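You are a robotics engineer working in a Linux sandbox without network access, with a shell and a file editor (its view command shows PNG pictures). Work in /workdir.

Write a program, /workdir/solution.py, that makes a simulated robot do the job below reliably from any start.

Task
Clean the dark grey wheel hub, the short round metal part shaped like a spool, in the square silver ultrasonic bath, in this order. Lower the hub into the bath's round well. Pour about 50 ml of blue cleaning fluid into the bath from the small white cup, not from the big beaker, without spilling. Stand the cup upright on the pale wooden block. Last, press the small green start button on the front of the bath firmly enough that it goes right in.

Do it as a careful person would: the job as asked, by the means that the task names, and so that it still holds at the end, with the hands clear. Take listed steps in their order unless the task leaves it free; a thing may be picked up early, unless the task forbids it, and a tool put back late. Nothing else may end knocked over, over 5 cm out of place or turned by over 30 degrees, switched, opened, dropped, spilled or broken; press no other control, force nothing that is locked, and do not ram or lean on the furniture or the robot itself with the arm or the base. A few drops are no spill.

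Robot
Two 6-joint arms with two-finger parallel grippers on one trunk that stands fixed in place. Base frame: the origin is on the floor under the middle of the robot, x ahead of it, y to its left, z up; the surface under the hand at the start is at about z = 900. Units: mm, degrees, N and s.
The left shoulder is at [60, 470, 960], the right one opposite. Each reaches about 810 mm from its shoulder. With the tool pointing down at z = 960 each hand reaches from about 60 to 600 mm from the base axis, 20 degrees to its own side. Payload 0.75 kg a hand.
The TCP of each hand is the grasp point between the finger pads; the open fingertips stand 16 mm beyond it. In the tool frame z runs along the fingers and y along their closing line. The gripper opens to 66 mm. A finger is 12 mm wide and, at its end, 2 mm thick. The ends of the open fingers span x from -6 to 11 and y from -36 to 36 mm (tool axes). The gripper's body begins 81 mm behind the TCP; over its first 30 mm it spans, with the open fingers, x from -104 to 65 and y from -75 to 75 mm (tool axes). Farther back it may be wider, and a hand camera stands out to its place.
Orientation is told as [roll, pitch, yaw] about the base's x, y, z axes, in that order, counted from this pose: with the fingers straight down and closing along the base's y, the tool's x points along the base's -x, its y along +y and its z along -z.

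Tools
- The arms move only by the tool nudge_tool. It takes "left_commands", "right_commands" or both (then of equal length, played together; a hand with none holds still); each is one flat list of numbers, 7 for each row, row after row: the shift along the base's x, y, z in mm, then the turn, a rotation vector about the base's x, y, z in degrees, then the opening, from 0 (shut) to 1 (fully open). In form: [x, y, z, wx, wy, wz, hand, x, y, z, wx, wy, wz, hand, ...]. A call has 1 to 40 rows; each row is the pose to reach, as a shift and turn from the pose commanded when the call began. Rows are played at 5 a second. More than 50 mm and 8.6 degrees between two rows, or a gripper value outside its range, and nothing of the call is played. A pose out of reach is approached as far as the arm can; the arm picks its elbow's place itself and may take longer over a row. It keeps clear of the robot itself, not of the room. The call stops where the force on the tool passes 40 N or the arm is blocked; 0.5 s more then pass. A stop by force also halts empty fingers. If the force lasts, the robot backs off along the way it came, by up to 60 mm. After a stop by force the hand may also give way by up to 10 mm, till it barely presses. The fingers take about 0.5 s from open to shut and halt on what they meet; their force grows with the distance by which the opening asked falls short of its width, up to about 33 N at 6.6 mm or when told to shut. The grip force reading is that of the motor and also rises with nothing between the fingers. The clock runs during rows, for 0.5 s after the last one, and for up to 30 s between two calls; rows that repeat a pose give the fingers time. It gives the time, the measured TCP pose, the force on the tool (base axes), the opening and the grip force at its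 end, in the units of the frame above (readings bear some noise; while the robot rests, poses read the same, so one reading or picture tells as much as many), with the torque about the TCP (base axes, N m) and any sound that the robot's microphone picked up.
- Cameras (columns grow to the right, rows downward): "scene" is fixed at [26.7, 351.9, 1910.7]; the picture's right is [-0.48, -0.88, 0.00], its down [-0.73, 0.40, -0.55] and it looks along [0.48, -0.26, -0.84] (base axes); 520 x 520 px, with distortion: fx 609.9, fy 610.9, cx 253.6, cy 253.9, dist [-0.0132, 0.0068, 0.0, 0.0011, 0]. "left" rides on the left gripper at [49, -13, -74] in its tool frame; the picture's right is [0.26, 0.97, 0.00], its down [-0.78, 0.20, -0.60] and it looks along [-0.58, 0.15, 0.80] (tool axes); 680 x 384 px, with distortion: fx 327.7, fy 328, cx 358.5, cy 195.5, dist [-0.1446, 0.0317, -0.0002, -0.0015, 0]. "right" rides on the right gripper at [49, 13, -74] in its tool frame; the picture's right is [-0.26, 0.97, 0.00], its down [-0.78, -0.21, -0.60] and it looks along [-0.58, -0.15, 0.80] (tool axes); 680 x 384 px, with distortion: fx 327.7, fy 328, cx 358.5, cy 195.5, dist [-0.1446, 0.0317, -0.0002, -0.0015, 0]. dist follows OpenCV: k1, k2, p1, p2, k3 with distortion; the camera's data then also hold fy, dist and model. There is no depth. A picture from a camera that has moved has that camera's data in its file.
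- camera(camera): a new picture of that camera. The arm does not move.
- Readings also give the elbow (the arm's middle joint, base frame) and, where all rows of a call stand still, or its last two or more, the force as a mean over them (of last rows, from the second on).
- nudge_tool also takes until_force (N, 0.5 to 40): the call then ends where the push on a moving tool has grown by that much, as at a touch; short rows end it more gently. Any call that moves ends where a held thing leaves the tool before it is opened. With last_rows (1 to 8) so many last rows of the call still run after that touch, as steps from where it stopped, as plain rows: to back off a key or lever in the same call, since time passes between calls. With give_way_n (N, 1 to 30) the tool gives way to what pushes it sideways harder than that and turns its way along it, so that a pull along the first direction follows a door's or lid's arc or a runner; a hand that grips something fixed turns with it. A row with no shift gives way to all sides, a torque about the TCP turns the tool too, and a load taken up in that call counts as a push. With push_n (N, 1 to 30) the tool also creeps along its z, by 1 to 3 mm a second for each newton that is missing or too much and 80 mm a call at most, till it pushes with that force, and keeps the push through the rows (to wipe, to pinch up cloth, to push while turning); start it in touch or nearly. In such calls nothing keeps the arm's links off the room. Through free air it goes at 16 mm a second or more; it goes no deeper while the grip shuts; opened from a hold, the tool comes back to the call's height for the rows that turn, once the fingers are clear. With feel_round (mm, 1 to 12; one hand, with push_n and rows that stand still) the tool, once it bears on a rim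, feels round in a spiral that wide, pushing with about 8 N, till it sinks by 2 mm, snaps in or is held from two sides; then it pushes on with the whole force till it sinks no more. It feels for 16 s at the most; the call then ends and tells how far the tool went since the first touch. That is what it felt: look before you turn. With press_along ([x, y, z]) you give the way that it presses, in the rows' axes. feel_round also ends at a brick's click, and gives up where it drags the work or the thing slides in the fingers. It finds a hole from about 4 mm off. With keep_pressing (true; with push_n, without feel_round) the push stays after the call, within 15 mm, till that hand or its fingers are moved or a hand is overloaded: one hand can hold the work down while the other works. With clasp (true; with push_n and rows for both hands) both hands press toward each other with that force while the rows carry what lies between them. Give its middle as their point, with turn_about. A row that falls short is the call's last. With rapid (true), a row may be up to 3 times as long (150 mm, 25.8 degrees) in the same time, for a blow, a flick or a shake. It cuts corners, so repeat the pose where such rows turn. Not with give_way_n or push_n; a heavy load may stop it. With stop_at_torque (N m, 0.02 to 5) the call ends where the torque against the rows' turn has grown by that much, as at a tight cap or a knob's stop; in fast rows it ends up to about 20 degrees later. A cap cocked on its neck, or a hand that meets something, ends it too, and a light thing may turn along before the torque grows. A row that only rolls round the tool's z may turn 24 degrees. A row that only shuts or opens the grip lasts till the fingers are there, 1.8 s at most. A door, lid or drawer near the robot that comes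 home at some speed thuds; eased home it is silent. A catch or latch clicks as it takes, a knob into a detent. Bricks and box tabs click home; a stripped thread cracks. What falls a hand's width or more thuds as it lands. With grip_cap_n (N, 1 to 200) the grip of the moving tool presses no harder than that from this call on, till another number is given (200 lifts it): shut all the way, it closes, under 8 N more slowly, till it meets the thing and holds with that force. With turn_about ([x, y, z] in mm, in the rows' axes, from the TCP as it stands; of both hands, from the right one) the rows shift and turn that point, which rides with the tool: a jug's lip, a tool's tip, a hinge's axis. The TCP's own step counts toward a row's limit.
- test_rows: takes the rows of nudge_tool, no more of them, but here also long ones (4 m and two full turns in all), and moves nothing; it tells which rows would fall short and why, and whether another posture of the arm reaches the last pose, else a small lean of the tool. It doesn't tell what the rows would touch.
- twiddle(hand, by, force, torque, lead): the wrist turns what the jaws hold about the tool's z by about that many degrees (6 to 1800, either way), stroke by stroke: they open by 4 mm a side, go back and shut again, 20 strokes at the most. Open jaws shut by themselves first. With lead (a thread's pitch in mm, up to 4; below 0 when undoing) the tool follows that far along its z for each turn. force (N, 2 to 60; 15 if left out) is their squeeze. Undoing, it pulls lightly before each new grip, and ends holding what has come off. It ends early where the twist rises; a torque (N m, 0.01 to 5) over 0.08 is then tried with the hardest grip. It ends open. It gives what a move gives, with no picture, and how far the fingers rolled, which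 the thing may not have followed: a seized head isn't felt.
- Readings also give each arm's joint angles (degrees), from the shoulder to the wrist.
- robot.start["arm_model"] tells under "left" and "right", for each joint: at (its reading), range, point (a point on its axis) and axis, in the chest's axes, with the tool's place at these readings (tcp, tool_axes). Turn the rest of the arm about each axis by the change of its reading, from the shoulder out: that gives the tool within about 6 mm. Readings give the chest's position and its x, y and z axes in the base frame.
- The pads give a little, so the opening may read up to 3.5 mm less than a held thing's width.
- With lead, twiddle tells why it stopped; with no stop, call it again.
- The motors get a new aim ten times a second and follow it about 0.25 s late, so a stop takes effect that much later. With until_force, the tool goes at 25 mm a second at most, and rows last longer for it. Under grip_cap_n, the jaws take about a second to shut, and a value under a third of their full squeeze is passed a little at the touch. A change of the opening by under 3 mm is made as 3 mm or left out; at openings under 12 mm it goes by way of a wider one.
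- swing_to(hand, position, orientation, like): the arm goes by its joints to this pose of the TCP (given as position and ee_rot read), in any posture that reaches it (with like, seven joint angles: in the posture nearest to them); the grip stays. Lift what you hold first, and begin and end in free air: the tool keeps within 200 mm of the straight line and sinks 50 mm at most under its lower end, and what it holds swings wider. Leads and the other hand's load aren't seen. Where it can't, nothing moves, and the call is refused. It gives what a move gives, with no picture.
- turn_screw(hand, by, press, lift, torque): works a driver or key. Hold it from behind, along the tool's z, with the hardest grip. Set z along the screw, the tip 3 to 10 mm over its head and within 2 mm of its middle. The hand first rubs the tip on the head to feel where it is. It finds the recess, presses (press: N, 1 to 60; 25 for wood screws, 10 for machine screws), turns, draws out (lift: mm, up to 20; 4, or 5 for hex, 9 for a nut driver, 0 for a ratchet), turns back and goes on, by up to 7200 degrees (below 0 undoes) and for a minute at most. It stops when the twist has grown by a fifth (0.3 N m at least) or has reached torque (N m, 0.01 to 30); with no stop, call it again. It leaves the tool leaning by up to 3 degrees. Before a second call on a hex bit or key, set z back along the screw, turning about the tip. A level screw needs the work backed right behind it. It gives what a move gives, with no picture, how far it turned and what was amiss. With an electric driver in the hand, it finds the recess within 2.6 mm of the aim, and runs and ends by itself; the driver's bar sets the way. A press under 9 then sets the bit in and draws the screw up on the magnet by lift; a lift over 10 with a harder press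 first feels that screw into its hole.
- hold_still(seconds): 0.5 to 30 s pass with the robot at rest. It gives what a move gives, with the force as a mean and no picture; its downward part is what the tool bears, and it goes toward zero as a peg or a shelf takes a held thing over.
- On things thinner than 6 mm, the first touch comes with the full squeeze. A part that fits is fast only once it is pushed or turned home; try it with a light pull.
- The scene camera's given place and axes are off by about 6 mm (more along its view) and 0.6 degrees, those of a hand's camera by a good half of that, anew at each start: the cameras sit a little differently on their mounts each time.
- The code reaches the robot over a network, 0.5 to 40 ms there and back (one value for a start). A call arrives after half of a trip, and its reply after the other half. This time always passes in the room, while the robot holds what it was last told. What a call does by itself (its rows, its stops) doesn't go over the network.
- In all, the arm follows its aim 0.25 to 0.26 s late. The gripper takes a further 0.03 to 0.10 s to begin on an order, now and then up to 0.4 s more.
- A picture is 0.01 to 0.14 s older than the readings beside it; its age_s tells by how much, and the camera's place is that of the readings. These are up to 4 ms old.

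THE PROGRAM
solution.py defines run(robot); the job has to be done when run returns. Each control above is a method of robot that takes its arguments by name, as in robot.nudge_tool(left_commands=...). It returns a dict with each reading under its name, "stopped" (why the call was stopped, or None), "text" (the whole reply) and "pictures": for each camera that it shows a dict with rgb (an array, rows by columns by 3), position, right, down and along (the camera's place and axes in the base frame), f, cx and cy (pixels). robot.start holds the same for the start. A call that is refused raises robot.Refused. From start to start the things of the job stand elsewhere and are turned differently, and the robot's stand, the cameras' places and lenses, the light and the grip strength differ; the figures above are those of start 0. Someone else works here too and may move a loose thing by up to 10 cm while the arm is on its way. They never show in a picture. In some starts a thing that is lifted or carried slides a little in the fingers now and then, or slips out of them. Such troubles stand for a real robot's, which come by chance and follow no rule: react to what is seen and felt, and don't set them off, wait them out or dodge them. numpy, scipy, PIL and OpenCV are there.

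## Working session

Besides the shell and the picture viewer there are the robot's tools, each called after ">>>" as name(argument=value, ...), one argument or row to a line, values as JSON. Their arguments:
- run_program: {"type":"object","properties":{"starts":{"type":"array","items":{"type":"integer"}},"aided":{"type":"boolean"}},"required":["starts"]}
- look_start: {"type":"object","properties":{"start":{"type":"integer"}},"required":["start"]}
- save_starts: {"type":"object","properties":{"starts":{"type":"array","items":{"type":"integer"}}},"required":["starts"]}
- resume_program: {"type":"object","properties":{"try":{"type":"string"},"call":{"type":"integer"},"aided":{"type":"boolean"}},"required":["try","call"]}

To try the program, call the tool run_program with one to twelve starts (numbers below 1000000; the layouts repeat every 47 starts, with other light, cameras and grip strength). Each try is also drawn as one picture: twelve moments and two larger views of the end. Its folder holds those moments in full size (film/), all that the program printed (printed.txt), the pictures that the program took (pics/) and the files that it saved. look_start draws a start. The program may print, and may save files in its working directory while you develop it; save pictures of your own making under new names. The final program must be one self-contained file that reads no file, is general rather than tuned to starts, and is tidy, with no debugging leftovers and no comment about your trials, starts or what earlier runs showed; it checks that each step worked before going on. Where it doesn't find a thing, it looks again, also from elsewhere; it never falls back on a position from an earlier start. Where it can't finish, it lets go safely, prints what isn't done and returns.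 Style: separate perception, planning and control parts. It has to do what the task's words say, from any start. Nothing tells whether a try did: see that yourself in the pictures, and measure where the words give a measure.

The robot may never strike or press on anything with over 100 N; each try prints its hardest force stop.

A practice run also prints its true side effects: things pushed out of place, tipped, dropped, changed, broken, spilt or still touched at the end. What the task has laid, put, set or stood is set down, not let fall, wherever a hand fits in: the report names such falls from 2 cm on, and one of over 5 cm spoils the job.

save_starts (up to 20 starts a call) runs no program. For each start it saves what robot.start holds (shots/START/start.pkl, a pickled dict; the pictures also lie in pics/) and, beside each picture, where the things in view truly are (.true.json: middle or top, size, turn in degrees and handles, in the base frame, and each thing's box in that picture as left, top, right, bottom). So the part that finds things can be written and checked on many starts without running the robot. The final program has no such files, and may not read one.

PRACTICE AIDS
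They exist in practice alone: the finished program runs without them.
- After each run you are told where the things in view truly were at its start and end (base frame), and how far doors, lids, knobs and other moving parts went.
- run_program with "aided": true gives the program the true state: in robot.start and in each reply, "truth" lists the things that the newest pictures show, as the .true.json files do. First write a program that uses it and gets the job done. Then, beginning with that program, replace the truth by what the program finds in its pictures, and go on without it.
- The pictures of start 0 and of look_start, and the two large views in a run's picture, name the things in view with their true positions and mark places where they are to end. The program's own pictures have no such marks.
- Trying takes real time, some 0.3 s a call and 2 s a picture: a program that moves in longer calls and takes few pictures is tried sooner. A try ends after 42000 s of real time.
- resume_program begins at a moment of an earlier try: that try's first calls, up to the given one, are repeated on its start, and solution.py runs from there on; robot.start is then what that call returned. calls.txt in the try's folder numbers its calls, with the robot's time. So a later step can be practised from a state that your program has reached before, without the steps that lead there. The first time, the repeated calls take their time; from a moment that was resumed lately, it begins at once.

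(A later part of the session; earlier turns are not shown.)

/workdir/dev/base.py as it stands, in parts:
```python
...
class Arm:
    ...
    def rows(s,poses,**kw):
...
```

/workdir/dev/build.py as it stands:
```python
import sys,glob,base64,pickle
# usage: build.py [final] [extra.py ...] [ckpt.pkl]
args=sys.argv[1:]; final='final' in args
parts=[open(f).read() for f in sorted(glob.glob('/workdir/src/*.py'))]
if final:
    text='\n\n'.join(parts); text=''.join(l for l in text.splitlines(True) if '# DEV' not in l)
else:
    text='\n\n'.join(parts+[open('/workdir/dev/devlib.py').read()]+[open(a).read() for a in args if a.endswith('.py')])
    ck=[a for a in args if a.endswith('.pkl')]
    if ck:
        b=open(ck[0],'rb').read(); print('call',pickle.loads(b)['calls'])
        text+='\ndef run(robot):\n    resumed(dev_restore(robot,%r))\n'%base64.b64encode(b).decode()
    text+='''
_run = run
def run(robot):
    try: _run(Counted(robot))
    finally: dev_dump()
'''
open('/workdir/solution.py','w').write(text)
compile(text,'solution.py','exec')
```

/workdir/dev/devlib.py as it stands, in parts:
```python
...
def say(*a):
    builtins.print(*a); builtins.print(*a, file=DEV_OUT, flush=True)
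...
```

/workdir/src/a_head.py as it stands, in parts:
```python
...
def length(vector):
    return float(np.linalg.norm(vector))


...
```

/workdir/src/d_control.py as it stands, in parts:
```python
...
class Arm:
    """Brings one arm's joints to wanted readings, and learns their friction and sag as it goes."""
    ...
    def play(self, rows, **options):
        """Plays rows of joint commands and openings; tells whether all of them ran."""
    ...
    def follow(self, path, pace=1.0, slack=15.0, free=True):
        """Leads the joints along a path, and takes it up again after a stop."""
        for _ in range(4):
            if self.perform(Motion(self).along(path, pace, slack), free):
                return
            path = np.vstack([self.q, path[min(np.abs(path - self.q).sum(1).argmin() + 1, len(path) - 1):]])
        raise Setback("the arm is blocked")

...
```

```bash
cd /workdir && cat dev/devlib.py dev/base.py dev/leads.py dev/mvs.py dev/rows.py dev/dbg.py dev/show.py dev/x_ik.py; cat runs/018_start1/out.txt | cut -c1-200
```

```text
import pickle
np.set_printoptions(linewidth=220, suppress=True)
DEVLOG = []
NAMES={'hub':'wheel hub with a proud bearing','cup':'degreaser cup','beaker':'beaker of cleaning fluid','block':'pine offcut','bath':'ultrasonic bath'}
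def dev_move(arm, part):
    r = arm.reply
    DEVLOG.append(dict(kind='move', side=arm.side, cmd=np.array(part), q=arm.q, sag=arm.sag.copy(), friction=arm.friction.copy(), offsets=arm.calibration.offsets.copy(), opening=arm.opening,
                       reply={k: v for k, v in r.items() if k not in ('pictures', 'text', 'truth', 'arm_model')}))
    odd = {k: v for k, v in r.items() if 'reach' in k or 'sound' in k or (k == 'stopped' and v)}
    if odd: print('  !!', r['t'], odd)
def dev_err(arm, goal, n):
    t = arm.tool
    DEVLOG.append(dict(kind='err', n=n, dp=t.at - goal.at, dr=turn_vector(t.axes @ goal.axes.T), at=goal.at))
    if DEV_VERBOSE: print('   mv%d' % n, goal.at.round(0), 'err', (t.at - goal.at).round(1), turn_vector(t.axes @ goal.axes.T).round(1), 'lead', (arm.command - arm.q).round(1), 'F', arm.reply.get(arm.side + '_mean force'), 'w', arm.width)
def dev_pic(arm, camera, reply, view, tag):
    pic = dict(reply['pictures'][camera]); pic['rgb'] = cv2.imencode('.png', np.asarray(pic['rgb'], np.uint8))[1]
    DEVLOG.append(dict(kind='pic', camera=camera, pic=pic, q=arm.q, offsets=arm.calibration.offsets.copy(), width=arm.width, t=arm.reply['t'], tag=tag,
                       pose=(view.pose.at, view.pose.axes), tool=(arm.tool.at, arm.tool.axes), truth=reply.get('truth'), fits=[]))
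def dev_fit(shape, sighting, note=''):
    pics = [e for e in DEVLOG if e['kind'] == 'pic']; e = pics[-1]
    e['fits'].append((shape.name, sighting.pose.at, sighting.pose.axes, sighting.support, sighting.in_view, note))
    T = {t['name']: t for t in e['truth'] or []}; t = T.get(NAMES[shape.name]); err = ''
    if t: err = 'true %s err %s' % (t['centre'], (sighting.pose.at - [*t['centre'][:2], t['foot_top_z'][0]]).round(0))
    print(' p%d %s %s %s at %s lean %.1f sup %.2f view %.2f %s' % (len(pics) - 1, e['camera'], shape.name, note, sighting.pose.at.round(1), sighting.pose.lean, sighting.support, sighting.in_view, err))
def dev_dump():
    pickle.dump(DEVLOG, open('log.pkl', 'wb'))
DEV_VERBOSE = False
class Counted:
    def __init__(s, robot): s._r = robot; s.calls = 0
    def __getattr__(s, name):
        a = getattr(s._r, name)
        if name in ('start', 'Refused'): return a
        def call(*x, **k):
            s.calls += 1
            return a(*x, **k)
        return call
def dev_plain(v):
    if isinstance(v, Pose): return ('__pose', v.at, v.axes)
    return v
def dev_checkpoint(job, name):
    def arm(a): return dict(vars={k: v for k, v in vars(a).items() if k not in ('robot', 'kinematics', 'calibration', 'reply')}, kin=vars(a.kinematics), cal={k: v for k, v in vars(a.calibration).items() if k != 'kinematics'}, reply={k: v for k, v in a.reply.items() if k not in ('pictures', 'truth')})
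    def plain(d): return {k: dev_plain(v) for k, v in d.items() if isinstance(v, (Pose, int, float, bool, str, np.ndarray, np.generic, type(None)))}
    state = dict(arm=arm(job.arm), other=arm(job.other), eyes=plain(vars(job.eyes)), job=plain(vars(job)), things={s.name: dev_plain(p) for s, p in job.things.items()}, calls=job.arm.robot.calls)
    pickle.dump(state, open('ckpt_%s.pkl' % name, 'wb')); print('CHECKPOINT', name, 'call', job.arm.robot.calls, 't', job.arm.reply['t'])
def dev_restore(robot, blob):
    import base64
    st = pickle.loads(base64.b64decode(blob))
    def un(v): return Pose(v[1], v[2]) if isinstance(v, tuple) and v and v[0] == '__pose' else v
    def make(cls, d):
        o = cls.__new__(cls); vars(o).update({k: un(v) for k, v in d.items()}); return o
    def arm(d):
        k = make(Kinematics, d['kin']); return make(Arm, dict(d['vars'], robot=robot, kinematics=k, calibration=make(Calibration, dict(d['cal'], kinematics=k)), reply=d['reply']))
    a = arm(st['arm']); shapes = {s.name: s for s in (HUB, CUP, BEAKER, BLOCK, BATH)}; things = {shapes[n]: un(p) for n, p in st['things'].items()}
    eyes = make(Eyes, dict(st['eyes'], robot=robot, arm=a, things=things)); robot.calls = st['calls']
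    return make(Job, dict(st['job'], arm=a, other=arm(st['other']), kinematics=a.kinematics, eyes=eyes, things=things))
import builtins
DEV_OUT = open('out.txt', 'w')
def say(*a):
    builtins.print(*a); builtins.print(*a, file=DEV_OUT, flush=True)
def print(*a):
    builtins.print(*a, file=DEV_OUT, flush=True)
DEV_DRY = False
def dev_last(start, last): return start + 3 if DEV_DRY else last
def dev_pose(view): [e for e in DEVLOG if e['kind'] == 'pic'][-1]['pose'] = (view.pose.at, view.pose.axes)
def dev_checkpoint(job, name): print('CHECKPOINT', name, 'call', job.robot.calls, 't', job.arm.reply['t'])
def dev_true(name, key):
    e = [e for e in DEVLOG if e['kind'] == 'pic'][-1]
    return 'true', {t['name']: t for t in e['truth'] or []}.get(NAMES[name], {}).get(key)
import numpy as np, pickle, math, cv2, time
from scipy.spatial.transform import Rotation as Rot
R0=np.diag([-1.,1.,-1.])
def rv(v): return Rot.from_rotvec(np.asarray(v,float),degrees=True).as_matrix()
def rvec(R): return Rot.from_matrix(R).as_rotvec(degrees=True)
def from_rpy(r): return Rot.from_euler('xyz',r,degrees=True).as_matrix()@R0
def to_rpy(R): return Rot.from_matrix(R@R0.T).as_euler('xyz',degrees=True)
def aim(heading,tilt,roll=0): return rv([0,0,heading])@rv([0,-tilt,0])@R0@rv([0,0,roll])
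LOG=[]
class Arm:
    def __init__(s,robot,side):
        s.robot,s.side=robot,side
        s.take(robot.start); s.p,s.R=s.mp.copy(),s.mR.copy(); s.g=s.width/66
    def take(s,r):
        s.r=r; k=s.side
        s.mp=np.array(r[k+'_position']); s.mR=from_rpy(r[k+'_ee_rot']); s.width=r[k+'_width']; s.q=np.array(r[k+'_joint angles']); s.f=np.array(r[k+'_force'])
    def rows(s,poses,**kw):
        for i in range(0,len(poses),40):
            ch=poses[i:i+40]; flat=[]
            for p,R,g in ch: flat+=list(p-s.p)+list(rvec(R@s.R.T))+[g]
            r=s.robot.nudge_tool(**{s.side+'_commands':[float(x) for x in flat]},**kw)
            s.p,s.R,s.g=ch[-1]; s.take(r)
            LOG.append(('move',s.side,s.p,s.R,s.g,{k:v for k,v in r.items() if k!='pictures'},list(r.get('pictures',{}))))
            if r['stopped']: print('STOP',r['stopped']); break
        return r
    def go(s,p=None,R=None,g=None,v=30,w=6,hold=1,**kw):
        p=s.p if p is None else np.array(p,float); R=s.R if R is None else R; g=s.g if g is None else g
        d=rvec(R@s.R.T); n=max(1,int(math.ceil(max(np.linalg.norm(p-s.p)/v,np.linalg.norm(d)/w))))
        poses=[(s.p+(p-s.p)*t,rv(d*t)@s.R,g) for t in np.arange(1,n+1)/n]
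        r=s.rows(poses+[poses[-1]]*hold,**kw)
        print(s.side,'t',r['t'],'cmd',s.p.round(1),'err',(s.mp-s.p).round(1),'rot',rvec(s.mR@s.R.T).round(1),'F',s.f,'w',s.width,r[s.side+'_grasp_force'],'q',s.q)
        return r
def pic(robot,cam,tag=''):
    r=robot.camera(camera=cam); LOG.append(('pic',cam,tag,r)); return r
def truth(r): return {t['name']:t for t in r.get('truth',[])}
def dump(): pickle.dump(LOG,open('log.pkl','wb'))
HUB,BATH,CUP,BLK,BTN='wheel hub with a proud bearing','ultrasonic bath','degreaser cup','pine offcut','ultrasonic bath start button'
SH=np.array([60,470,960.])
def head(p): return math.degrees(math.atan2(p[1]-SH[1],p[0]-SH[0]))
exec(open('/workdir/dev/dbg.py').read())
for run in sys.argv[1:]:
    o=[]; prev=None
    for e in load(run):
        if e['kind']=='move' and e['side']=='left':
            r=e['reply']; ld=e['cmd'][-1]-e['q']
            C=np.vstack([prev['cmd'][-1:],e['cmd']]) if prev else e['cmd']; big=np.abs(np.diff(C,axis=0)).max(initial=0)
            if e['q'][2]<52 and not r['stopped']: o.append('%.0fs n%d%s q%.0f,%.0f ld%.1f,%.1f'%(r['t'],len(e['cmd']),'R' if big>8.4 else '',e['q'][1],e['q'][2],ld[1],ld[2]))
            prev=e
    print(run,' | '.join(o))
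# mvs.py run t0 t1
exec(open('/workdir/dev/dbg.py').read())
s0=pickle.load(open('/workdir/shots/0/start.pkl','rb')); K=Kinematics(s0,'left')
for e in load(sys.argv[1]):
    if e['kind']=='move' and e['side']=='left' and float(sys.argv[2])<=e['reply']['t']<=float(sys.argv[3]):
        r=e['reply']; T=K.forward(e['q']+e['offsets']); C=K.forward(e['cmd'][-1]+e['offsets'])
        print(r['t'],len(e['cmd']),'at',T.at.round(0),'cmd-at',(C.at-T.at).round(0),'q',e['q'].round(0),'lead',(e['cmd'][-1]-e['q']).round(1),'F',r.get('left_force'),'w',r['left_width'],(r['stopped'] or '')[:22],r.get('heard') or '')
# rows.py run t0 t1 : commanded rows of the calls
exec(open('/workdir/dev/dbg.py').read())
s0=pickle.load(open('/workdir/shots/0/start.pkl','rb')); K=Kinematics(s0,'left'); print('crank',K.crank)
for e in load(sys.argv[1]):
    if e['kind']=='move' and e['side']=='left' and float(sys.argv[2])<=e['reply']['t']<=float(sys.argv[3]):
        r=e['reply']; print(r['t'],'q',e['q'].round(2),'sag',e['sag'].round(2),'fr',e['friction'].round(2),'F',r.get('left_force'),(r['stopped'] or '')[:18])
        for c in e['cmd'][:int(sys.argv[4]) if len(sys.argv)>4 else 99]: print('      ',c.round(2),K.forward(c).at.round(0))
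import sys,json,pickle,time,glob
sys.path.insert(0,'/workdir/dev')
from mont import mont
exec(''.join(open(f).read() for f in sorted(glob.glob('/workdir/src/*.py'))))
np.set_printoptions(linewidth=200,suppress=True)
N={'hub':'wheel hub with a proud bearing','cup':'degreaser cup','beaker':'beaker of cleaning fluid','block':'pine offcut','bath':'ultrasonic bath'}
SH={s.name:s for s in (HUB,CUP,BEAKER,BLOCK,BATH)}
def draw(v,outline_of,pose,size=380,crop=True,gamma=1,im=None):
    o=outline_of(pose.local(v.pose.at)); px,n=trace(v,pose,o); off,st=nearest_edges(v,px,n,o[:,6].astype(int),2); ok=(abs(off)<1)&(st>FAINT_EDGE); sh=v.shows(px)
    if im is None: im=(255*(v.rgb[...,::-1]/255)**gamma).astype('uint8')
    if crop and sh.any():
        c=(px[sh].max(0)+px[sh].min(0))/2; h=(px[sh].max(0)-px[sh].min(0)).max()*.65; s=size/2/h; M=np.array([[s,0,size/2-s*c[0]],[0,s,size/2-s*c[1]]])
        im=cv2.warpAffine(im,M,(size,size),flags=cv2.INTER_CUBIC); px=px@M[:,:2].T+M[:,2]
    im=im.copy()
    for p,k,s in zip(px,ok,sh): cv2.circle(im,(int(p[0]*16),int(p[1]*16)),20,(255,128,0) if not s else (0,255,0) if k else (0,0,255),-1,cv2.LINE_AA,4)
    return im
def layout(i):
    s0=pickle.load(open(f'/workdir/shots/{i}/start.pkl','rb'))
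    T={t['name']:t for c in('scene','left') for t in json.load(open(f'/workdir/shots/{i}/pics/000_{c}.true.json'))['things']}
    return s0,{sh:standing(*T[N[sh.name]]['centre'][:2],900,T[N[sh.name]]['yaw']+(90 if sh is BATH else 0)) for sh in (HUB,CUP,BEAKER,BLOCK,BATH)}
def rundir(run): return run if '/' in str(run) else sorted(glob.glob('/workdir/runs/%03d_start%s'%(int(str(run).split('.')[0]),str(run).split('.')[1] if '.' in str(run) else '*')))[0]
def load(run): return pickle.load(open(rundir(run)+'/log.pkl','rb'))
def pics(run): return [e for e in load(run) if e['kind']=='pic']
def view_of(e):
    p=dict(e['pic']); p['rgb']=cv2.imdecode(p['rgb'],1); v=View(p); v.pose=Pose(*e['pose'])
    if e['camera']!='scene': hide_fingers(v,Pose(*e['tool']),e['width'])
    return v
def sheet(ims,cols,out='/workdir/viz/a.png',scale=1):
    h=max(i.shape[0] for i in ims); w=max(i.shape[1] for i in ims); rows=-(-len(ims)//cols); S=np.zeros((rows*h,cols*w,3),np.uint8)
    for k,i in enumerate(ims): S[k//cols*h:k//cols*h+i.shape[0],k%cols*w:k%cols*w+i.shape[1]]=i
    cv2.imwrite(out,cv2.resize(S,None,fx=scale,fy=scale,interpolation=cv2.INTER_AREA) if scale!=1 else S)
# show.py run cols scale idx...   (idx like 3 or run:3)
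exec(open('/workdir/dev/dbg.py').read())
run=sys.argv[1]; ims=[]
for a in sys.argv[4:]:
    r,i=a.split(':') if ':' in a else (run,a)
    e=pics(r)[int(i)]; v=view_of(e); im=(255*(v.rgb[...,::-1]/255)**.8).astype('uint8')
    for name,at,axes,*_ in {f[0]:f for f in e['fits']}.values(): im=draw(v,SH[name].outline,Pose(at,axes),crop=False,im=im)
    if im.shape[0]>384: im=cv2.resize(im,(384,384),interpolation=cv2.INTER_AREA)
    im=np.ascontiguousarray(im); cv2.putText(im,a,(5,20),0,.7,(0,255,255),2); ims.append(im)
sheet(ims,int(sys.argv[2]),scale=float(sys.argv[3]))
def run(robot):
    arm = Arm(robot, 'left'); K = arm.kinematics
    def rep(tag):
        r = arm.reply; say('%-14s t%.1f cmd %s lead %s F%.0f %s' % (tag, r['t'], arm.command[[1,2,4]].round(1), (arm.command - arm.q)[[1,2,4]].round(1), length(r['left_force']), (r['stopped'] or '')[:20]))
    def go(d, n, tag, hold=1):
        c = arm.command; rows = [np.r_[c + np.array(d) * k / n, 66.] for k in range(1, n + 1)]
        ok = arm.play(np.array(rows + rows[-1:] * hold)); rep(tag)
        if not ok: arm.swing(c + np.array(d)); rep('  swing')
    for e in (26., 40.):
        q = np.array([-50., 36., e, 0., 70., 0.]); arm.swing(q + [0, -5, -3, 0, 0, 0]); arm.swing(q); rep('swing')
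        go([0, 8, 0, 0, -8, 0], 8, 'down 8 rows'); go([0] * 6, 10, 'hold')
        go([0, -8, 0, 0, 8, 0], 8, 'up 8 rows'); go([0] * 6, 10, 'hold')
        go([0, 8, 0, 0, -8, 0], 2, 'down 2 rows'); go([0, -8, 0, 0, 8, 0], 2, 'up 2 rows')
        go([0, 0, 6, 0, -6, 0], 4, 'elbow +6'); go([0, 0, -6, 0, 6, 0], 4, 'elbow -6')
        go([0, 0, 0, 0, 20, 0], 5, 'wrist +20'); go([0, 0, 0, 0, -20, 0], 5, 'wrist -20')
        go([15, 0, 0, 0, 0, 0], 5, 'waist +15'); go([-15, 0, 0, 0, 0, 0], 5, 'waist -15')
        arm.swing(arm.command); rep('swing')
 p0 scene bath  at [576.4 249.5 899.7] lean 0.1 sup 0.86 view 1.00 true [581.0, 247.0, 970.0] err [-5.  2. -0.]
 p0 scene hub  at [270.8 215.8 900. ] lean 0.0 sup 0.68 view 1.00 true [276.0, 215.0, 922.0] err [-5.  1. -0.]
 p0 scene cup  at [368.6 143.3 900. ] lean 0.0 sup 0.83 view 1.00 true [373.0, 142.0, 935.0] err [-4.  1. -0.]
 p0 scene block  at [ 472.7 -114.   900. ] lean 0.0 sup 0.92 view 1.00 true [477.0, -117.0, 917.0] err [-4.  3. -0.]
 p0 scene beaker  at [412.8 380.9 899.8] lean 0.0 sup 0.79 view 1.00 true [418.0, 380.0, 965.0] err [-5.  1. -0.]
 p1 left bath  at [581.6 257.9 896.7] lean 1.0 sup 0.91 view 0.95 true [581.0, 247.0, 970.0] err [ 1. 11. -3.]
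     offsets [ 0.  -0.  -0.1 -0.4 -0.7 -0.2] now [585.9 250.8 900.4] 0.1 doubt [0.5 0.4 0.7 0.4 0.2 0.3]
 p3 left bath  at [585.1 247.3 900.4] lean 0.2 sup 0.92 view 0.55 true [581.0, 247.0, 970.0] err [4. 0. 0.]
     offsets [-0.  -0.  -0.1 -0.5 -0.6 -0.4] now [584.2 247.4 899.9] 0.0 doubt [0.4 0.3 0.4 0.2 0.2 0.4]
 p4 right bath note at [561.5 263.4 912.3] lean 1.1 sup 0.88 view 1.00 true [581.0, 247.0, 970.0] err [-20.  16.  12.]
 p5 left hub  at [281.1 214.6 902.2] lean 0.7 sup 0.83 view 1.00 true [276.0, 215.0, 922.0] err [ 5. -0.  2.]
     offsets [-0.  -0.   0.  -0.9 -0.4  0.1] now [277.2 214.3 900.6] 0.2 doubt [ 0.5  0.3  0.8  0.5  0.5 20. ]
 p6 left hub  at [275.8 213.4 900.9] lean 0.2 sup 0.92 view 0.82 true [276.0, 215.0, 922.0] err [-0. -2.  1.]
     offsets [-0.   0.   0.1 -0.9 -0.4  0.2] now [275.8 213.9 900.3] 0.1 doubt [ 0.3  0.2  0.4  0.4  0.4 20. ]
 p7 left hub  at [275.8 213.8 900.3] lean 0.2 sup 0.90 view 0.89 true [276.0, 215.0, 922.0] err [-0. -1.  0.]
     offsets [-0.   0.   0.2 -0.9 -0.5  0.1] now [276.1 213.4 900.2] 0.1 doubt [ 0.2  0.2  0.2  0.3  0.4 20. ]
 p8 left hub  at [276.1 212.2 900.4] lean 0.7 sup 0.90 view 0.87 true [276.0, 214.0, 922.0] err [ 0. -2.  0.]
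     offsets [-0.   0.1  0.2 -0.8 -0.9  0.2] now [277.  211.5 900.4] 0.5 doubt [ 0.2  0.1  0.2  0.3  0.4 20. ]
  off [-0.8  0.5  0.5] pinch 8.536585365853659
width 31.3 32.8
 p9 left hub held at [279.6 212.9 927.2] lean 0.4 sup 0.93 view 0.81 true [279.0, 215.0, 950.0] err [ 1. -2.  0.]
     grip [-1.   1.1 63.6] tilt 26.0 width 31.3 t 28.1 pinch 8.292682926829269
 p10 left hub held at [ 571.5  212.3 1065.4] lean 11.2 sup 0.85 view 0.81 true [567.0, 216.0, 1087.0] err [ 5. -4. 10.]
     grip [-1.1  1.2 64.1] tilt 26.0 width 31.1 t 32.0 pinch 7.804878048780488
 p11 right bath check at [583.5 244.9 899.5] lean 0.2 sup 0.89 view 0.93 true [581.0, 247.0, 970.0] err [ 3. -2. -1.]
borne True [-0.2 -0.2  0.6]
 p12 left hub held at [566.8 214.7 975. ] lean 0.4 sup 0.90 view 0.81 true [565.0, 217.0, 996.0] err [ 2. -2.  1.]
     grip [-1.2  1.6 63.8] tilt 27.1 width 31.1 t 35.4 pinch 8.048780487804878
 p13 left hub  at [569.8 216.9 976.6] lean 0.6 sup 0.87 view 1.00 true [567.0, 218.0, 996.0] err [ 3. -1.  3.]
     offsets [ 0.   0.  -0.1 -0.5 -0.4 -0.1] now [568.4 218.  974.7] 0.1 doubt [ 0.4  0.2  1.   0.7  0.7 20. ]
 p14 left block  at [ 477.3 -119.3  900.6] lean 0.6 sup 1.00 view 0.84 true [477.0, -117.0, 917.0] err [ 0. -2.  1.]
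     offsets [ 0.  -0.1  0.  -0.8 -0.   0. ] now [ 476.7 -117.5  899.6] 0.3 doubt [0.3 0.3 0.8 0.6 0.5 0.3]
 p15 right block note at [ 470.9 -105.1  904.1] lean 1.8 sup 0.97 view 1.00 true [477.0, -117.0, 917.0] err [-6. 12.  4.]
 p16 left bath  at [580.2 248.4 902. ] lean 1.1 sup 0.73 view 0.78 true [581.0, 247.0, 970.0] err [-1.  1.  2.]
     offsets [-0.   0.   0.1 -0.9 -0.7 -0.3] now [583.1 244.  902.6] 0.4 doubt [0.4 0.6 0.6 0.5 0.5 0.3]
 p17 right bath note at [561.3 261.9 911.7] lean 0.9 sup 0.89 view 1.00 true [581.0, 247.0, 970.0] err [-20.  15.  12.]
 p18 left cup  at [373.5 137.6 900.7] lean 1.3 sup 0.68 view 1.00 true [373.0, 142.0, 935.0] err [ 1. -4.  1.]
  fluid 82.3 6.2 0.017
     offsets [ 0.   0.   0.2 -0.5 -1.3 -0.5] now [375.7 135.9 901.3] 0.5 doubt [ 0.4  0.4  0.7  0.6  0.5 19.9]
 p19 left cup  at [373.5 136.8 902.6] lean 0.4 sup 0.88 view 1.00 true [373.0, 142.0, 935.0] err [ 0. -5.  3.]
  fluid 85.5 10.3 0.019
     offsets [-0.   0.   0.2 -1.4 -1.3  0.4] now [373.9 136.1 899.9] 2.0 doubt [ 0.2  0.2  0.5  1.4  1.3 20. ]
 p20 left cup  at [371.2 136.4 900.6] lean 1.6 sup 0.55 view 0.69 true [373.0, 142.0, 935.0] err [-2. -6.  1.]
  fluid 77.9 2.7 0.001
     offsets [ 0.   0.2  0.5 -0.8 -1.5 -0.2] now [371.5 137.7 901.9] 0.6 doubt [ 0.2  0.2  0.5  0.4  0.3 19.9]
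  off [-3.6  0.4  2.9]
 p21 left cup  at [372.2 136.9 898.7] lean 0.6 sup 0.96 view 0.70 true [373.0, 142.0, 935.0] err [-1. -5. -1.]
  fluid 81.0 2.4 0.0
     offsets [ 0.   0.1  0.5 -1.2 -1.4  0.4] now [372.2 137.5 899.4] 0.6 doubt [ 0.1  0.1  0.2  0.3  0.3 20. ]
  off [ 2.6  0.1 -2.3]
 p22 left cup  at [370.9 137.6 898.8] lean 0.7 sup 0.97 view 0.51 true [373.0, 142.0, 935.0] err [-2. -4. -1.]
  fluid 82.2 1.8 0.0
     offsets [ 0.  -0.1  0.5 -1.5 -1.4  0.6] now [371.6 138.  899.6] 0.4 doubt [ 0.1  0.2  0.2  0.6  0.6 20. ]
  off [ 1.4  0.5 -0.5]
width 58.1 15.1
 p23 left cup held at [372.5 135.5 925. ] lean 0.6 sup 0.93 view 0.51 true [373.0, 139.0, 961.0] err [-1. -4. -1.]
     grip [-3.7  6.4 28. ] tilt 44.8 width 58.1 t 76.8 pinch 0.0
 p24 left cup held at [372.5 135.5 925.1] lean 0.6 sup 0.92 view 0.51 true [373.0, 139.0, 961.0] err [-1. -3. -1.]
     grip [-3.7  6.3 28. ] tilt 44.8 width 58.1 t 76.8 pinch 0.0
  fluid 85.0 tilt 7.8 cup lean 2.9 0.005 ('true', 0)
CHECKPOINT pour call 63 t 76.8
 p25 left cup held at [ 584.3  232.5 1066.4] lean 3.4 sup 0.97 view 0.47 true [585.0, 236.0, 1101.0] err [-1. -3.  2.]
     grip [-3.7  6.3 27.8] tilt 46.1 width 58.1 t 83.6 pinch 0.0
  fluid 86.7 tilt 2.7 cup lean 2.8 0.003 ('true', 3)
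 p26 right bath check at [583.6 242.1 902.4] lean 0.1 sup 0.89 view 0.95 true [581.0, 247.0, 970.0] err [ 3. -5.  2.]
 p27 right block check at [ 476.1 -117.8  899.8] lean 0.0 sup 0.91 view 1.00 true [477.0, -117.0, 917.0] err [-1. -1. -0.]
 p28 left cup held at [ 614.3  204.1 1059.4] lean 31.6 sup 0.86 view 0.50 true [612.0, 226.0, 1090.0] err [  2. -22.  22.]
     grip [-3.4  6.4 27.9] tilt 46.2 width 58.1 t 88.4 pinch 0.0
  fluid 81.7 tilt 27.2 cup lean 28.7 0.003 ('true', 32)
POUR t 88.4 V 81.7 last 67.7
 p29 left cup held at [ 482.6 -105.9  975.2] lean 6.4 sup 1.00 view 0.49 true [482.0, -101.0, 1010.0] err [ 1. -5.  6.]
     grip [-4.1  6.4 26.3] tilt 42.1 width 57.8 t 93.2 pinch 0.0
  fluid 83.1 tilt 9.0 cup lean 7.3 0.001 ('true', 7)
LEFT 83.1 poured -1.4 t 93.2
 p30 right block check at [ 476.2 -117.7  899.6] lean 0.1 sup 0.73 view 0.88 true [477.0, -117.0, 917.0] err [-1. -1. -0.]
 p30 right block search at [ 476.1 -117.8  899.7] lean 0.1 sup 0.72 view 0.88 true [477.0, -117.0, 917.0] err [-1. -1. -0.]
borne True [ 0.8 -5.  19.7] 96.9
  !! 101.2 {'stopped': 'stopped in row 18 (left hand): the force on the tool passed its limit at 40 N (the readings are from after the stop); the commanded pose is now the measured one'}
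 p31 right cup stands at [ 486.  -103.8  954.5] lean 0.3 sup 0.29 view 1.00 true [485.0, -112.0, 969.0] err [ 1.  8. 21.]
 p32 left cup  at [ 483.8 -113.6  934.1] lean 0.5 sup 0.96 view 1.00 true [485.0, -112.0, 969.0] err [-1. -2.  0.]
  fluid 43.1 0.0 0.0
     offsets [-0.  -0.   0.1 -0.8 -0.4 -0.4] now [ 483.3 -111.7  933.3] 0.2 doubt [ 0.5  0.6  0.4  0.4  0.4 20. ]
 p33 left bath  at [584.7 246.1 900.2] lean 1.5 sup 0.93 view 0.83 true [581.0, 247.0, 970.0] err [ 4. -1.  0.]
     offsets [ 0.   0.   0.2 -0.2 -0.1 -0.5] now [586.  247.2 902.2] 1.0 doubt [1.1 0.9 1.3 0.2 0.8 0.6]
PRESS 7.0 [ 1.4 -3.9 -3.2] ['click'] [-19.8, 12.4, 0.9] t 126.8
The hub is in the bath, the fluid poured, the cup on the block and the bath started.
DONE t 128.3
```

```bash
cd /workdir && python3 dev/mvs.py 18.1 76 128; python3 dev/rows.py 18.1 92 102 30
```

```text
76.8 4 at [365. 138. 952.] cmd-at [ 3. -2. 23.] q [-59.   4. 118.  58.  35.  97.] lead [ 0.2 -2.3 -0.8  0.2 -0.  -0.1] F [0.7, 0.1, -11.4] w 58.1  
83.6 25 at [ 579.  233. 1094.] cmd-at [2. 1. 6.] q [-30.  17.  70.  22.  55. 147.] lead [ 0.1 -0.  -0.8  0.2  0.2  0.1] F [2.3, -4.1, 8.3] w 58.1  
87.5 14 at [ 608.  215. 1080.] cmd-at [-1.  2. 10.] q [-26.  17.  79.   4.  31. 137.] lead [ 0.1 -1.   0.4  0.1 -1.  -0.2] F [2.9, -3.1, 3.9] w 58.1  
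88.4 2 at [ 606.  218. 1082.] cmd-at [-4.  2. 30.] q [-25.  16.  81.   4.  29. 137.] lead [-0.1 -2.6 -0.1  0.4 -0.7 -0.6] F [22.5, -11.3, 3.7] w 58.1  
93.2 20 at [ 474. -100. 1000.] cmd-at [-2.  2. 17.] q [-59.  50.  35.  23.  52. 144.] lead [-0.1 -2.5  2.3  0.6 -1.5 -1.1] F [-17.9, 30.4, -6.2] w 57.8  
96.9 14 at [ 473. -102.  979.] cmd-at [ 0.  2. 11.] q [-59.  56.  26.  19.  59. 147.] lead [ 0.  -2.4  3.1  0.7 -1.9 -1.1] F [-12.2, 19.5, -3.1] w 57.8  
101.2 37 at [ 403.  -31. 1092.] cmd-at [  6. 207. -98.] q [-60.  36.  36.  15.  80. 138.] lead [   2.7  -32.4   81.6   59.4  -34.1 -244.8] F [3.2, -6.1, 8.9] w 65.9 stopped in row 18 (lef 
102.0 1 at [ 403.  -32. 1100.] cmd-at [-4.  5. 35.] q [-60.  35.  36.  15.  79. 137.] lead [-0.1 -2.8 -0.8  0.1 -0.3 -0.2] F [7.2, -10.8, -0.2] w 65.9  
107.1 23 at [ 409.  -48. 1088.] cmd-at [-3.  5. 26.] q [-60.  41.  27.  14.  81. 145.] lead [ 0.  -2.3 -0.1 -0.  -0.   0.1] F [-7.4, 14.6, -12.9] w 65.9  
112.0 22 at [ 413.  -62. 1055.] cmd-at [1. 1. 8.] q [-60.  46.  24.  13.  81. 150.] lead [ 0.2  0.2 -1.7 -0.1  0.7  0.5] F [4.0, -8.4, 8.6] w 65.9  
119.7 35 at [ 405.  -26. 1066.] cmd-at [-0.  2.  3.] q [-56.  29.  54.   2.  65.  -1.] lead [ 0.1 -0.9  1.1 -0.1 -0.9 -0.2] F [2.5, -4.0, 8.6] w 65.9  
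125.0 23 at [408. 182. 976.] cmd-at [-3.  0. -2.] q [ -57.    5.  118.   73.   46. -106.] lead [-0.3 -0.2  0.6  0.3 -0.  -0.3] F [0.5, -2.3, 7.1] w 65.9  
126.8 6 at [461. 177. 943.] cmd-at [7. 1. 8.] q [ -51.   14.  112.   78.   40. -107.] lead [ 0.6 -0.1 -0.8  1.1  0.2 -0.5] F [-19.8, 12.4, 0.9] w 0.0  click
crank 11.221929538577225
93.2 q [-58.9  49.9  35.1  23.4  52.  143.9] sag [-0.18 -1.77 -0.65  0.25 -0.47 -0.49] fr [0.12 0.82 0.59 0.11 0.27 0.09] F [-17.9, 30.4, -6.2] 
       [-25.48  14.13  79.95   4.65  28.83 136.51] [ 603.  220. 1106.]
       [-25.48  14.13  79.95   4.65  28.83 129.96] [ 603.  220. 1106.]
       [-25.48  14.13  79.95   4.65  28.83 123.49] [ 603.  220. 1106.]
       [-25.48  14.13  79.95   4.65  28.83 123.49] [ 603.  220. 1106.]
       [-25.48  14.13  79.95   4.65  28.83 123.49] [ 603.  220. 1106.]
       [-25.48  14.13  79.95   4.65  28.83 123.49] [ 603.  220. 1106.]
       [-25.48  12.95  75.63   4.13  33.19 137.06] [ 601.  221. 1141.]
       [-28.12  15.22  74.33   6.27  34.66 136.74] [ 596.  197. 1124.]
       [-32.09  16.24  72.26   9.05  37.01 136.93] [ 581.  165. 1124.]
       [-38.24  17.93  68.93  12.91  40.71 137.5 ] [ 555.  117. 1125.]
       [-46.28  20.37  64.36  17.3   45.63 139.08] [ 513.   58. 1125.]
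       [-54.98  23.3   59.05  21.49  51.03 141.64] [ 459.   -1. 1125.]
       [-59.89  28.71  53.81  24.07  52.68 142.94] [ 434.  -45. 1105.]
       [-59.3   37.34  47.27  24.43  50.07 142.13] [ 456.  -73. 1063.]
       [-59.18  39.19  40.92  22.75  54.7  144.68] [ 458.  -74. 1078.]
       [-59.12  38.12  36.65  21.66  58.64 146.66] [ 455.  -67. 1112.]
       [-59.12  38.12  36.65  21.66  58.64 146.66] [ 455.  -67. 1112.]
       [-59.07  43.27  37.42  22.85  54.29 144.72] [ 466.  -85. 1057.]
       [-59.01  47.35  37.42  24.01  50.51 142.77] [ 474.  -97. 1018.]
       [-59.01  47.35  37.42  24.01  50.51 142.77] [ 474.  -97. 1018.]
96.9 q [-58.6  55.6  25.9  19.2  59.2 147.4] sag [-0.23 -3.37 -0.65  0.49 -1.22 -1.04] fr [0.12 0.82 0.59 0.11 0.27 0.09] F [-12.2, 19.5, -3.1] 
       [-59.01  46.28  31.55  23.1   53.18 144.08] [ 474.  -97. 1069.]
       [-59.01  46.28  31.55  23.1   53.18 144.08] [ 474.  -97. 1069.]
       [-59.01  46.28  31.55  23.1   53.18 144.08] [ 474.  -97. 1069.]
       [-58.92  48.66  32.32  22.47  53.65 144.35] [ 475.  -99. 1032.]
       [-58.82  50.    32.32  21.87  53.98 144.58] [ 475.  -99. 1014.]
       [-58.82  50.    32.32  21.87  53.98 144.58] [ 475.  -99. 1014.]
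       [-58.82  50.    32.32  21.87  53.98 144.58] [ 475.  -99. 1014.]
       [-58.82  48.93  28.21  21.08  57.09 146.02] [ 473.  -96. 1050.]
       [-58.82  48.93  28.21  21.08  57.09 146.02] [ 473.  -96. 1050.]
       [-58.82  48.93  28.21  21.08  57.09 146.02] [ 473.  -96. 1050.]
       [-58.75  50.88  28.98  20.73  57.23 146.12] [ 474.  -98. 1020.]
       [-58.65  52.3   28.98  20.21  57.33 146.26] [ 474.  -98. 1002.]
       [-58.58  53.2   28.98  19.89  57.33 146.34] [475. -99. 990.]
       [-58.58  53.2   28.98  19.89  57.33 146.34] [475. -99. 990.]
101.2 q [-60.1  35.9  35.8  14.9  79.7 137.9] sag [-0.23 -3.37 -0.65  0.49 -1.22 -1.04] fr [0.12 0.82 0.59 0.11 0.27 0.09] F [3.2, -6.1, 8.9] stopped in row 18 
       [-58.83  52.23  25.25  19.69  57.98 146.36] [ 474. -103. 1029.]
       [-58.83  52.23  25.25  19.69  57.98 146.36] [ 474. -103. 1029.]
       [-59.24  49.31  25.07  18.07  62.8  147.5 ] [ 460.  -94. 1053.]
       [-59.53  47.47  25.07  16.6   67.38 148.34] [ 447.  -84. 1063.]
       [-59.53  47.47  25.07  16.6   67.38 148.34] [ 447.  -84. 1063.]
       [-59.53  47.47  25.07  16.6   67.38 148.34] [ 447.  -84. 1063.]
       [-59.7   46.5   27.01  15.8   69.07 148.42] [ 440.  -79. 1056.]
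       [-60.03  45.02  23.95  13.72  76.56 149.5 ] [ 422.  -66. 1078.]
       [-60.18  44.69  21.95  12.59  81.25 150.07] [ 412.  -58. 1085.]
       [-60.24  41.86  22.37  12.55  84.04 150.61] [ 404.  -45. 1108.]
       [-60.32  36.23  22.37  12.86  89.55 151.15] [ 388.  -16. 1157.]
       [-60.06  33.41  22.37  13.16  92.26 150.01] [ 382.    2. 1181.]
       [-60.06  33.41  22.37  13.16  92.26 150.01] [ 382.    2. 1181.]
       [-59.96  34.48  29.22  13.94  85.67 144.27] [ 396.  -14. 1140.]
       [-59.86  34.48  35.31  14.88  79.65 138.34] [ 405.  -24. 1111.]
       [-59.86  34.48  35.31  14.88  79.65 138.34] [ 405.  -24. 1111.]
       [-59.77  30.41  34.54  15.57  83.   134.61] [ 397.   -3. 1153.]
       [-59.67  27.4   34.54  16.28  85.79 130.95] [ 390.   16. 1178.]
       [-59.67  27.4   34.54  16.28  85.79 130.95] [ 390.   16. 1178.]
       [-59.63  28.47  37.98  16.72  82.61 128.08] [ 397.    7. 1151.]
       [-59.58  28.47  41.17  17.28  79.48 124.61] [ 402.    3. 1136.]
       [-59.51  28.47  45.33  18.11  75.44 119.99] [ 408.   -2. 1116.]
       [-59.31  24.79  51.32  20.28  72.04 108.15] [ 409.   10. 1121.]
       [-59.04  20.92  58.35  23.53  68.81  90.66] [ 412.   28. 1120.]
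       [-58.74  16.82  65.75  27.55  65.55  69.66] [ 414.   48. 1119.]
       [-58.44  12.63  73.27  32.26  62.45  45.77] [ 416.   71. 1118.]
       [-58.16   8.5   80.65  37.51  59.69  19.96] [ 416.   95. 1117.]
       [-57.91   4.57  87.64  43.05  57.42  -6.51] [ 415.  119. 1115.]
       [-57.7    0.95  94.05  48.56  55.7  -32.32] [ 414.  142. 1114.]
       [-57.54  -2.27  99.7   53.72  54.51 -56.22] [ 411.  162. 1113.]
102.0 q [-60.2  35.3  35.9  15.3  78.8 137.1] sag [-0.23 -3.37 -0.65  0.49 -1.22 -1.04] fr [0.12 0.82 0.59 0.11 0.27 0.09] F [7.2, -10.8, -0.2] 
       [-60.33  32.53  35.15  15.39  78.48 136.86] [ 401.  -24. 1135.]
```

```bash
cd /workdir && python3 dev/leads.py 18.0 18.1 18.4 18.5 18.6 18.7 17.2 17.3; for s in 0 4 5 6 7; do grep -E "borne|POUR|PRESS|!!|DONE" runs/018_start$s/out.txt | cut -c1-120; echo; done
```

```text
18.0 37s n40 q43,24 ld-1.6,0.6 | 40s n11 q46,27 ld-0.2,-1.5 | 42s n5 q49,27 ld-0.5,-0.0 | 43s n3 q49,25 ld-1.2,0.4 | 46s n11 q44,23 ld-2.8,0.8 | 100s n23 q46,26 ld-1.0,0.2 | 103s n14 q48,27 ld-0.2,-1.1 | 105s n5 q48,26 ld-0.3,-1.2
18.1 93s n20R q50,35 ld-2.5,2.3 | 97s n14 q56,26 ld-2.4,3.1 | 102s n1R q35,36 ld-2.8,-0.8 | 107s n23 q41,27 ld-2.3,-0.1 | 112s n22 q46,24 ld0.2,-1.7
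18.4 37s n32 q36,33 ld-1.1,-0.4 | 40s n10 q41,34 ld-0.6,-0.6 | 41s n4 q42,35 ld-0.5,-0.3 | 43s n3 q42,35 ld-1.5,-0.8 | 46s n11 q37,31 ld-3.9,1.6 | 61s n23 q22,52 ld-0.4,-0.2 | 100s n12 q43,24 ld-0.4,-1.0 | 115s n16 q40,52 ld-0.5,-0.5 | 151s n24 q31,48 ld-0.2,-1.3 | 160s n19R q57,24 ld-0.0,-1.8 | 162s n4 q58,26 ld0.1,0.1
18.5 35s n24 q31,39 ld-0.1,-1.6 | 38s n12 q37,41 ld-1.2,0.3 | 40s n4 q37,44 ld-0.8,0.6 | 41s n3 q37,43 ld-1.8,0.1 | 43s n10 q29,42 ld-2.8,-0.0 | 86s n14 q30,51 ld-0.6,-0.8
18.6 38s n37 q42,26 ld-1.0,-0.7 | 41s n12 q49,23 ld-1.0,-0.5 | 42s n4 q48,28 ld0.2,-1.6 | 44s n3 q48,28 ld-1.7,-0.3 | 47s n16 q43,22 ld-2.7,-0.2 | 97s n26 q32,51 ld-0.2,-1.6 | 103s n25 q47,24 ld-2.0,2.1 | 106s n13 q49,27 ld-1.8,-0.2 | 108s n5 q49,27 ld-1.6,-0.8 | 111s n1R q46,28 ld-2.7,-0.2 | 126s n35 q57,22 ld-0.4,-1.0 | 128s n8 q61,23 ld-0.5,0.4
18.7 65s n37 q40,26 ld0.1,-2.4 | 68s n10 q49,22 ld-2.3,2.3 | 70s n8 q48,25 ld-3.8,2.4 | 71s n3 q48,24 ld-3.1,1.3 | 74s n11 q39,24 ld-2.7,-0.4 | 126s n36 q36,41 ld-0.8,-0.5 | 129s n8 q37,46 ld-0.9,-0.3 | 130s n2 q37,44 ld-2.4,-0.1 | 131s n2 q37,46 ld-2.5,-0.8 | 132s n2 q37,45 ld-2.4,-0.9
17.2 59s n34 q42,25 ld-0.2,-2.3 | 61s n10 q46,28 ld-0.5,-1.4 | 62s n3 q47,29 ld-0.5,-0.4 | 64s n3 q47,29 ld-1.6,-1.1 | 67s n15 q40,28 ld-1.6,-0.9 | 111s n32 q40,34 ld-0.4,-1.2 | 115s n17 q37,48 ld-3.2,-0.1 | 132s n22 q26,49 ld-0.4,-0.6
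17.3 40s n31 q42,24 ld-0.2,-2.0 | 43s n12 q49,24 ld-0.1,-1.7 | 44s n3 q49,26 ld0.8,-1.2 | 46s n3 q49,26 ld-0.6,-0.5 | 49s n13 q46,20 ld-4.9,4.0 | 132s n31 q37,38 ld-1.0,0.0
borne True [ 2.  -2.1  1.7]
POUR t 105.0 V 93.2 last 63.0
borne True [ 1.6 -2.9  9.1] 113.0
PRESS 7.0 [ 5.   0.6 -3.5] ['click'] [-23.0, 11.6, 0.3] t 120.2
DONE t 121.7

borne True [ 1.4 -4.   1.7]
POUR t 155.6 V 75.9 last 70.4
borne True [ 0.7 -0.7  2.3] 161.7
PRESS 7.0 [ 1.3 -4.5 -2.2] ['click'] [-14.7, 13.1, 1.2] t 169.8
DONE t 171.3

borne True [0.8 0.2 0.5]
POUR t 86.3 V 83.1 last 67.1
borne True [2.2 1.2 5. ] 92.0
PRESS 7.0 [ 1.7 -3.6 -4.6] ['click'] [-16.8, 11.6, 2.4] t 100.2
DONE t 101.8

borne True [-0.7 -3.4 -0.3]
POUR t 107.7 V 60.1 last 79.7
  !! 110.0 {'stopped': 'stopped in row 9 (left hand): the force on the tool passed its limit at 41 N (the readings are f
borne True [ 1.9 -0.1 -0.6] 128.5
PRESS 7.0 [ 3.5 -3.4 -1.8] ['click'] [-18.9, 21.0, 1.4] t 138.2
DONE t 139.7

borne True [ 4.5 -3.7  1.4]
POUR t 131.9 V 90.5 last 64.0
borne True [ 1.3 -2.   4.1] 137.5
PRESS 7.0 [ 1.9 -1.2 -9.4] ['click'] [-18.6, 13.4, 1.9] t 145.2
DONE t 146.7
```

```bash
cd /workdir && cat > dev/x_ik.py <<'EOF'
def run(robot):
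    arm = Arm(robot, 'left'); K = arm.kinematics
    def rep(tag):
        r = arm.reply; say('%-14s t%.1f cmd %s lead %s F%.0f %s' % (tag, r['t'], arm.command[[1,2,4]].round(1), (arm.command - arm.q)[[1,2,4]].round(1), length(r['left_force']), (r['stopped'] or '')[:20]))
    def swing(c, tag):
        try: arm.swing(c); rep(tag)
        except Setback as s: say(tag, str(s)[:90]); arm.swing(arm.q + arm.sag)
    def go(d, n, tag, hold=1):
        c = arm.command; rows = [np.r_[c + np.array(d) * k / n, 66.] for k in range(1, n + 1)]
        ok = arm.play(np.array(rows + rows[-1:] * hold)); rep(tag)
        if not ok: swing(c + np.array(d), '  swing')
    q = np.array([-50., 30., 26., 0., 80., 0.])
    arm.follow(np.array([arm.q, [-50, 0, 80, 0, 80, 0], [-50, 18, 60, 0, 80, 0]]), 1.5, 100.)
    arm.follow(np.linspace(arm.q, q, 8), 1.5, 100.); rep('there')
    swing(q, 'swing')
    go([0, 8, 0, 0, -8, 0], 8, 'down 8 rows'); go([0] * 6, 10, 'hold')
    go([0, -8, 0, 0, 8, 0], 8, 'up 8 rows'); go([0] * 6, 10, 'hold')
    go([0, 8, 0, 0, -8, 0], 2, 'down 2 rows'); go([0, -8, 0, 0, 8, 0], 2, 'up 2 rows')
    go([0, 0, 8, 0, -8, 0], 2, 'elbow +8'); go([0] * 6, 10, 'hold'); go([0, 0, -8, 0, 8, 0], 2, 'elbow -8'); go([0] * 6, 10, 'hold')
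    go([0, 0, 0, 0, 20, 0], 5, 'wrist +20'); go([0, 0, 0, 0, -20, 0], 5, 'wrist -20')
    swing(q, 'swing')
    for k in range(2):
        swing(q + [0, -18, 36, 0, -18, 0], 'swing in'); swing(q, 'swing out')
    for n in (2, 4, 10):
        go([0, -18, 36, 0, -18, 0], n, 'rows in %d' % n); go([0, 18, -36, 0, 18, 0], n, 'rows out %d' % n)
EOF
python3 dev/build.py dev/x_ik.py
```

```text
(no output)
```

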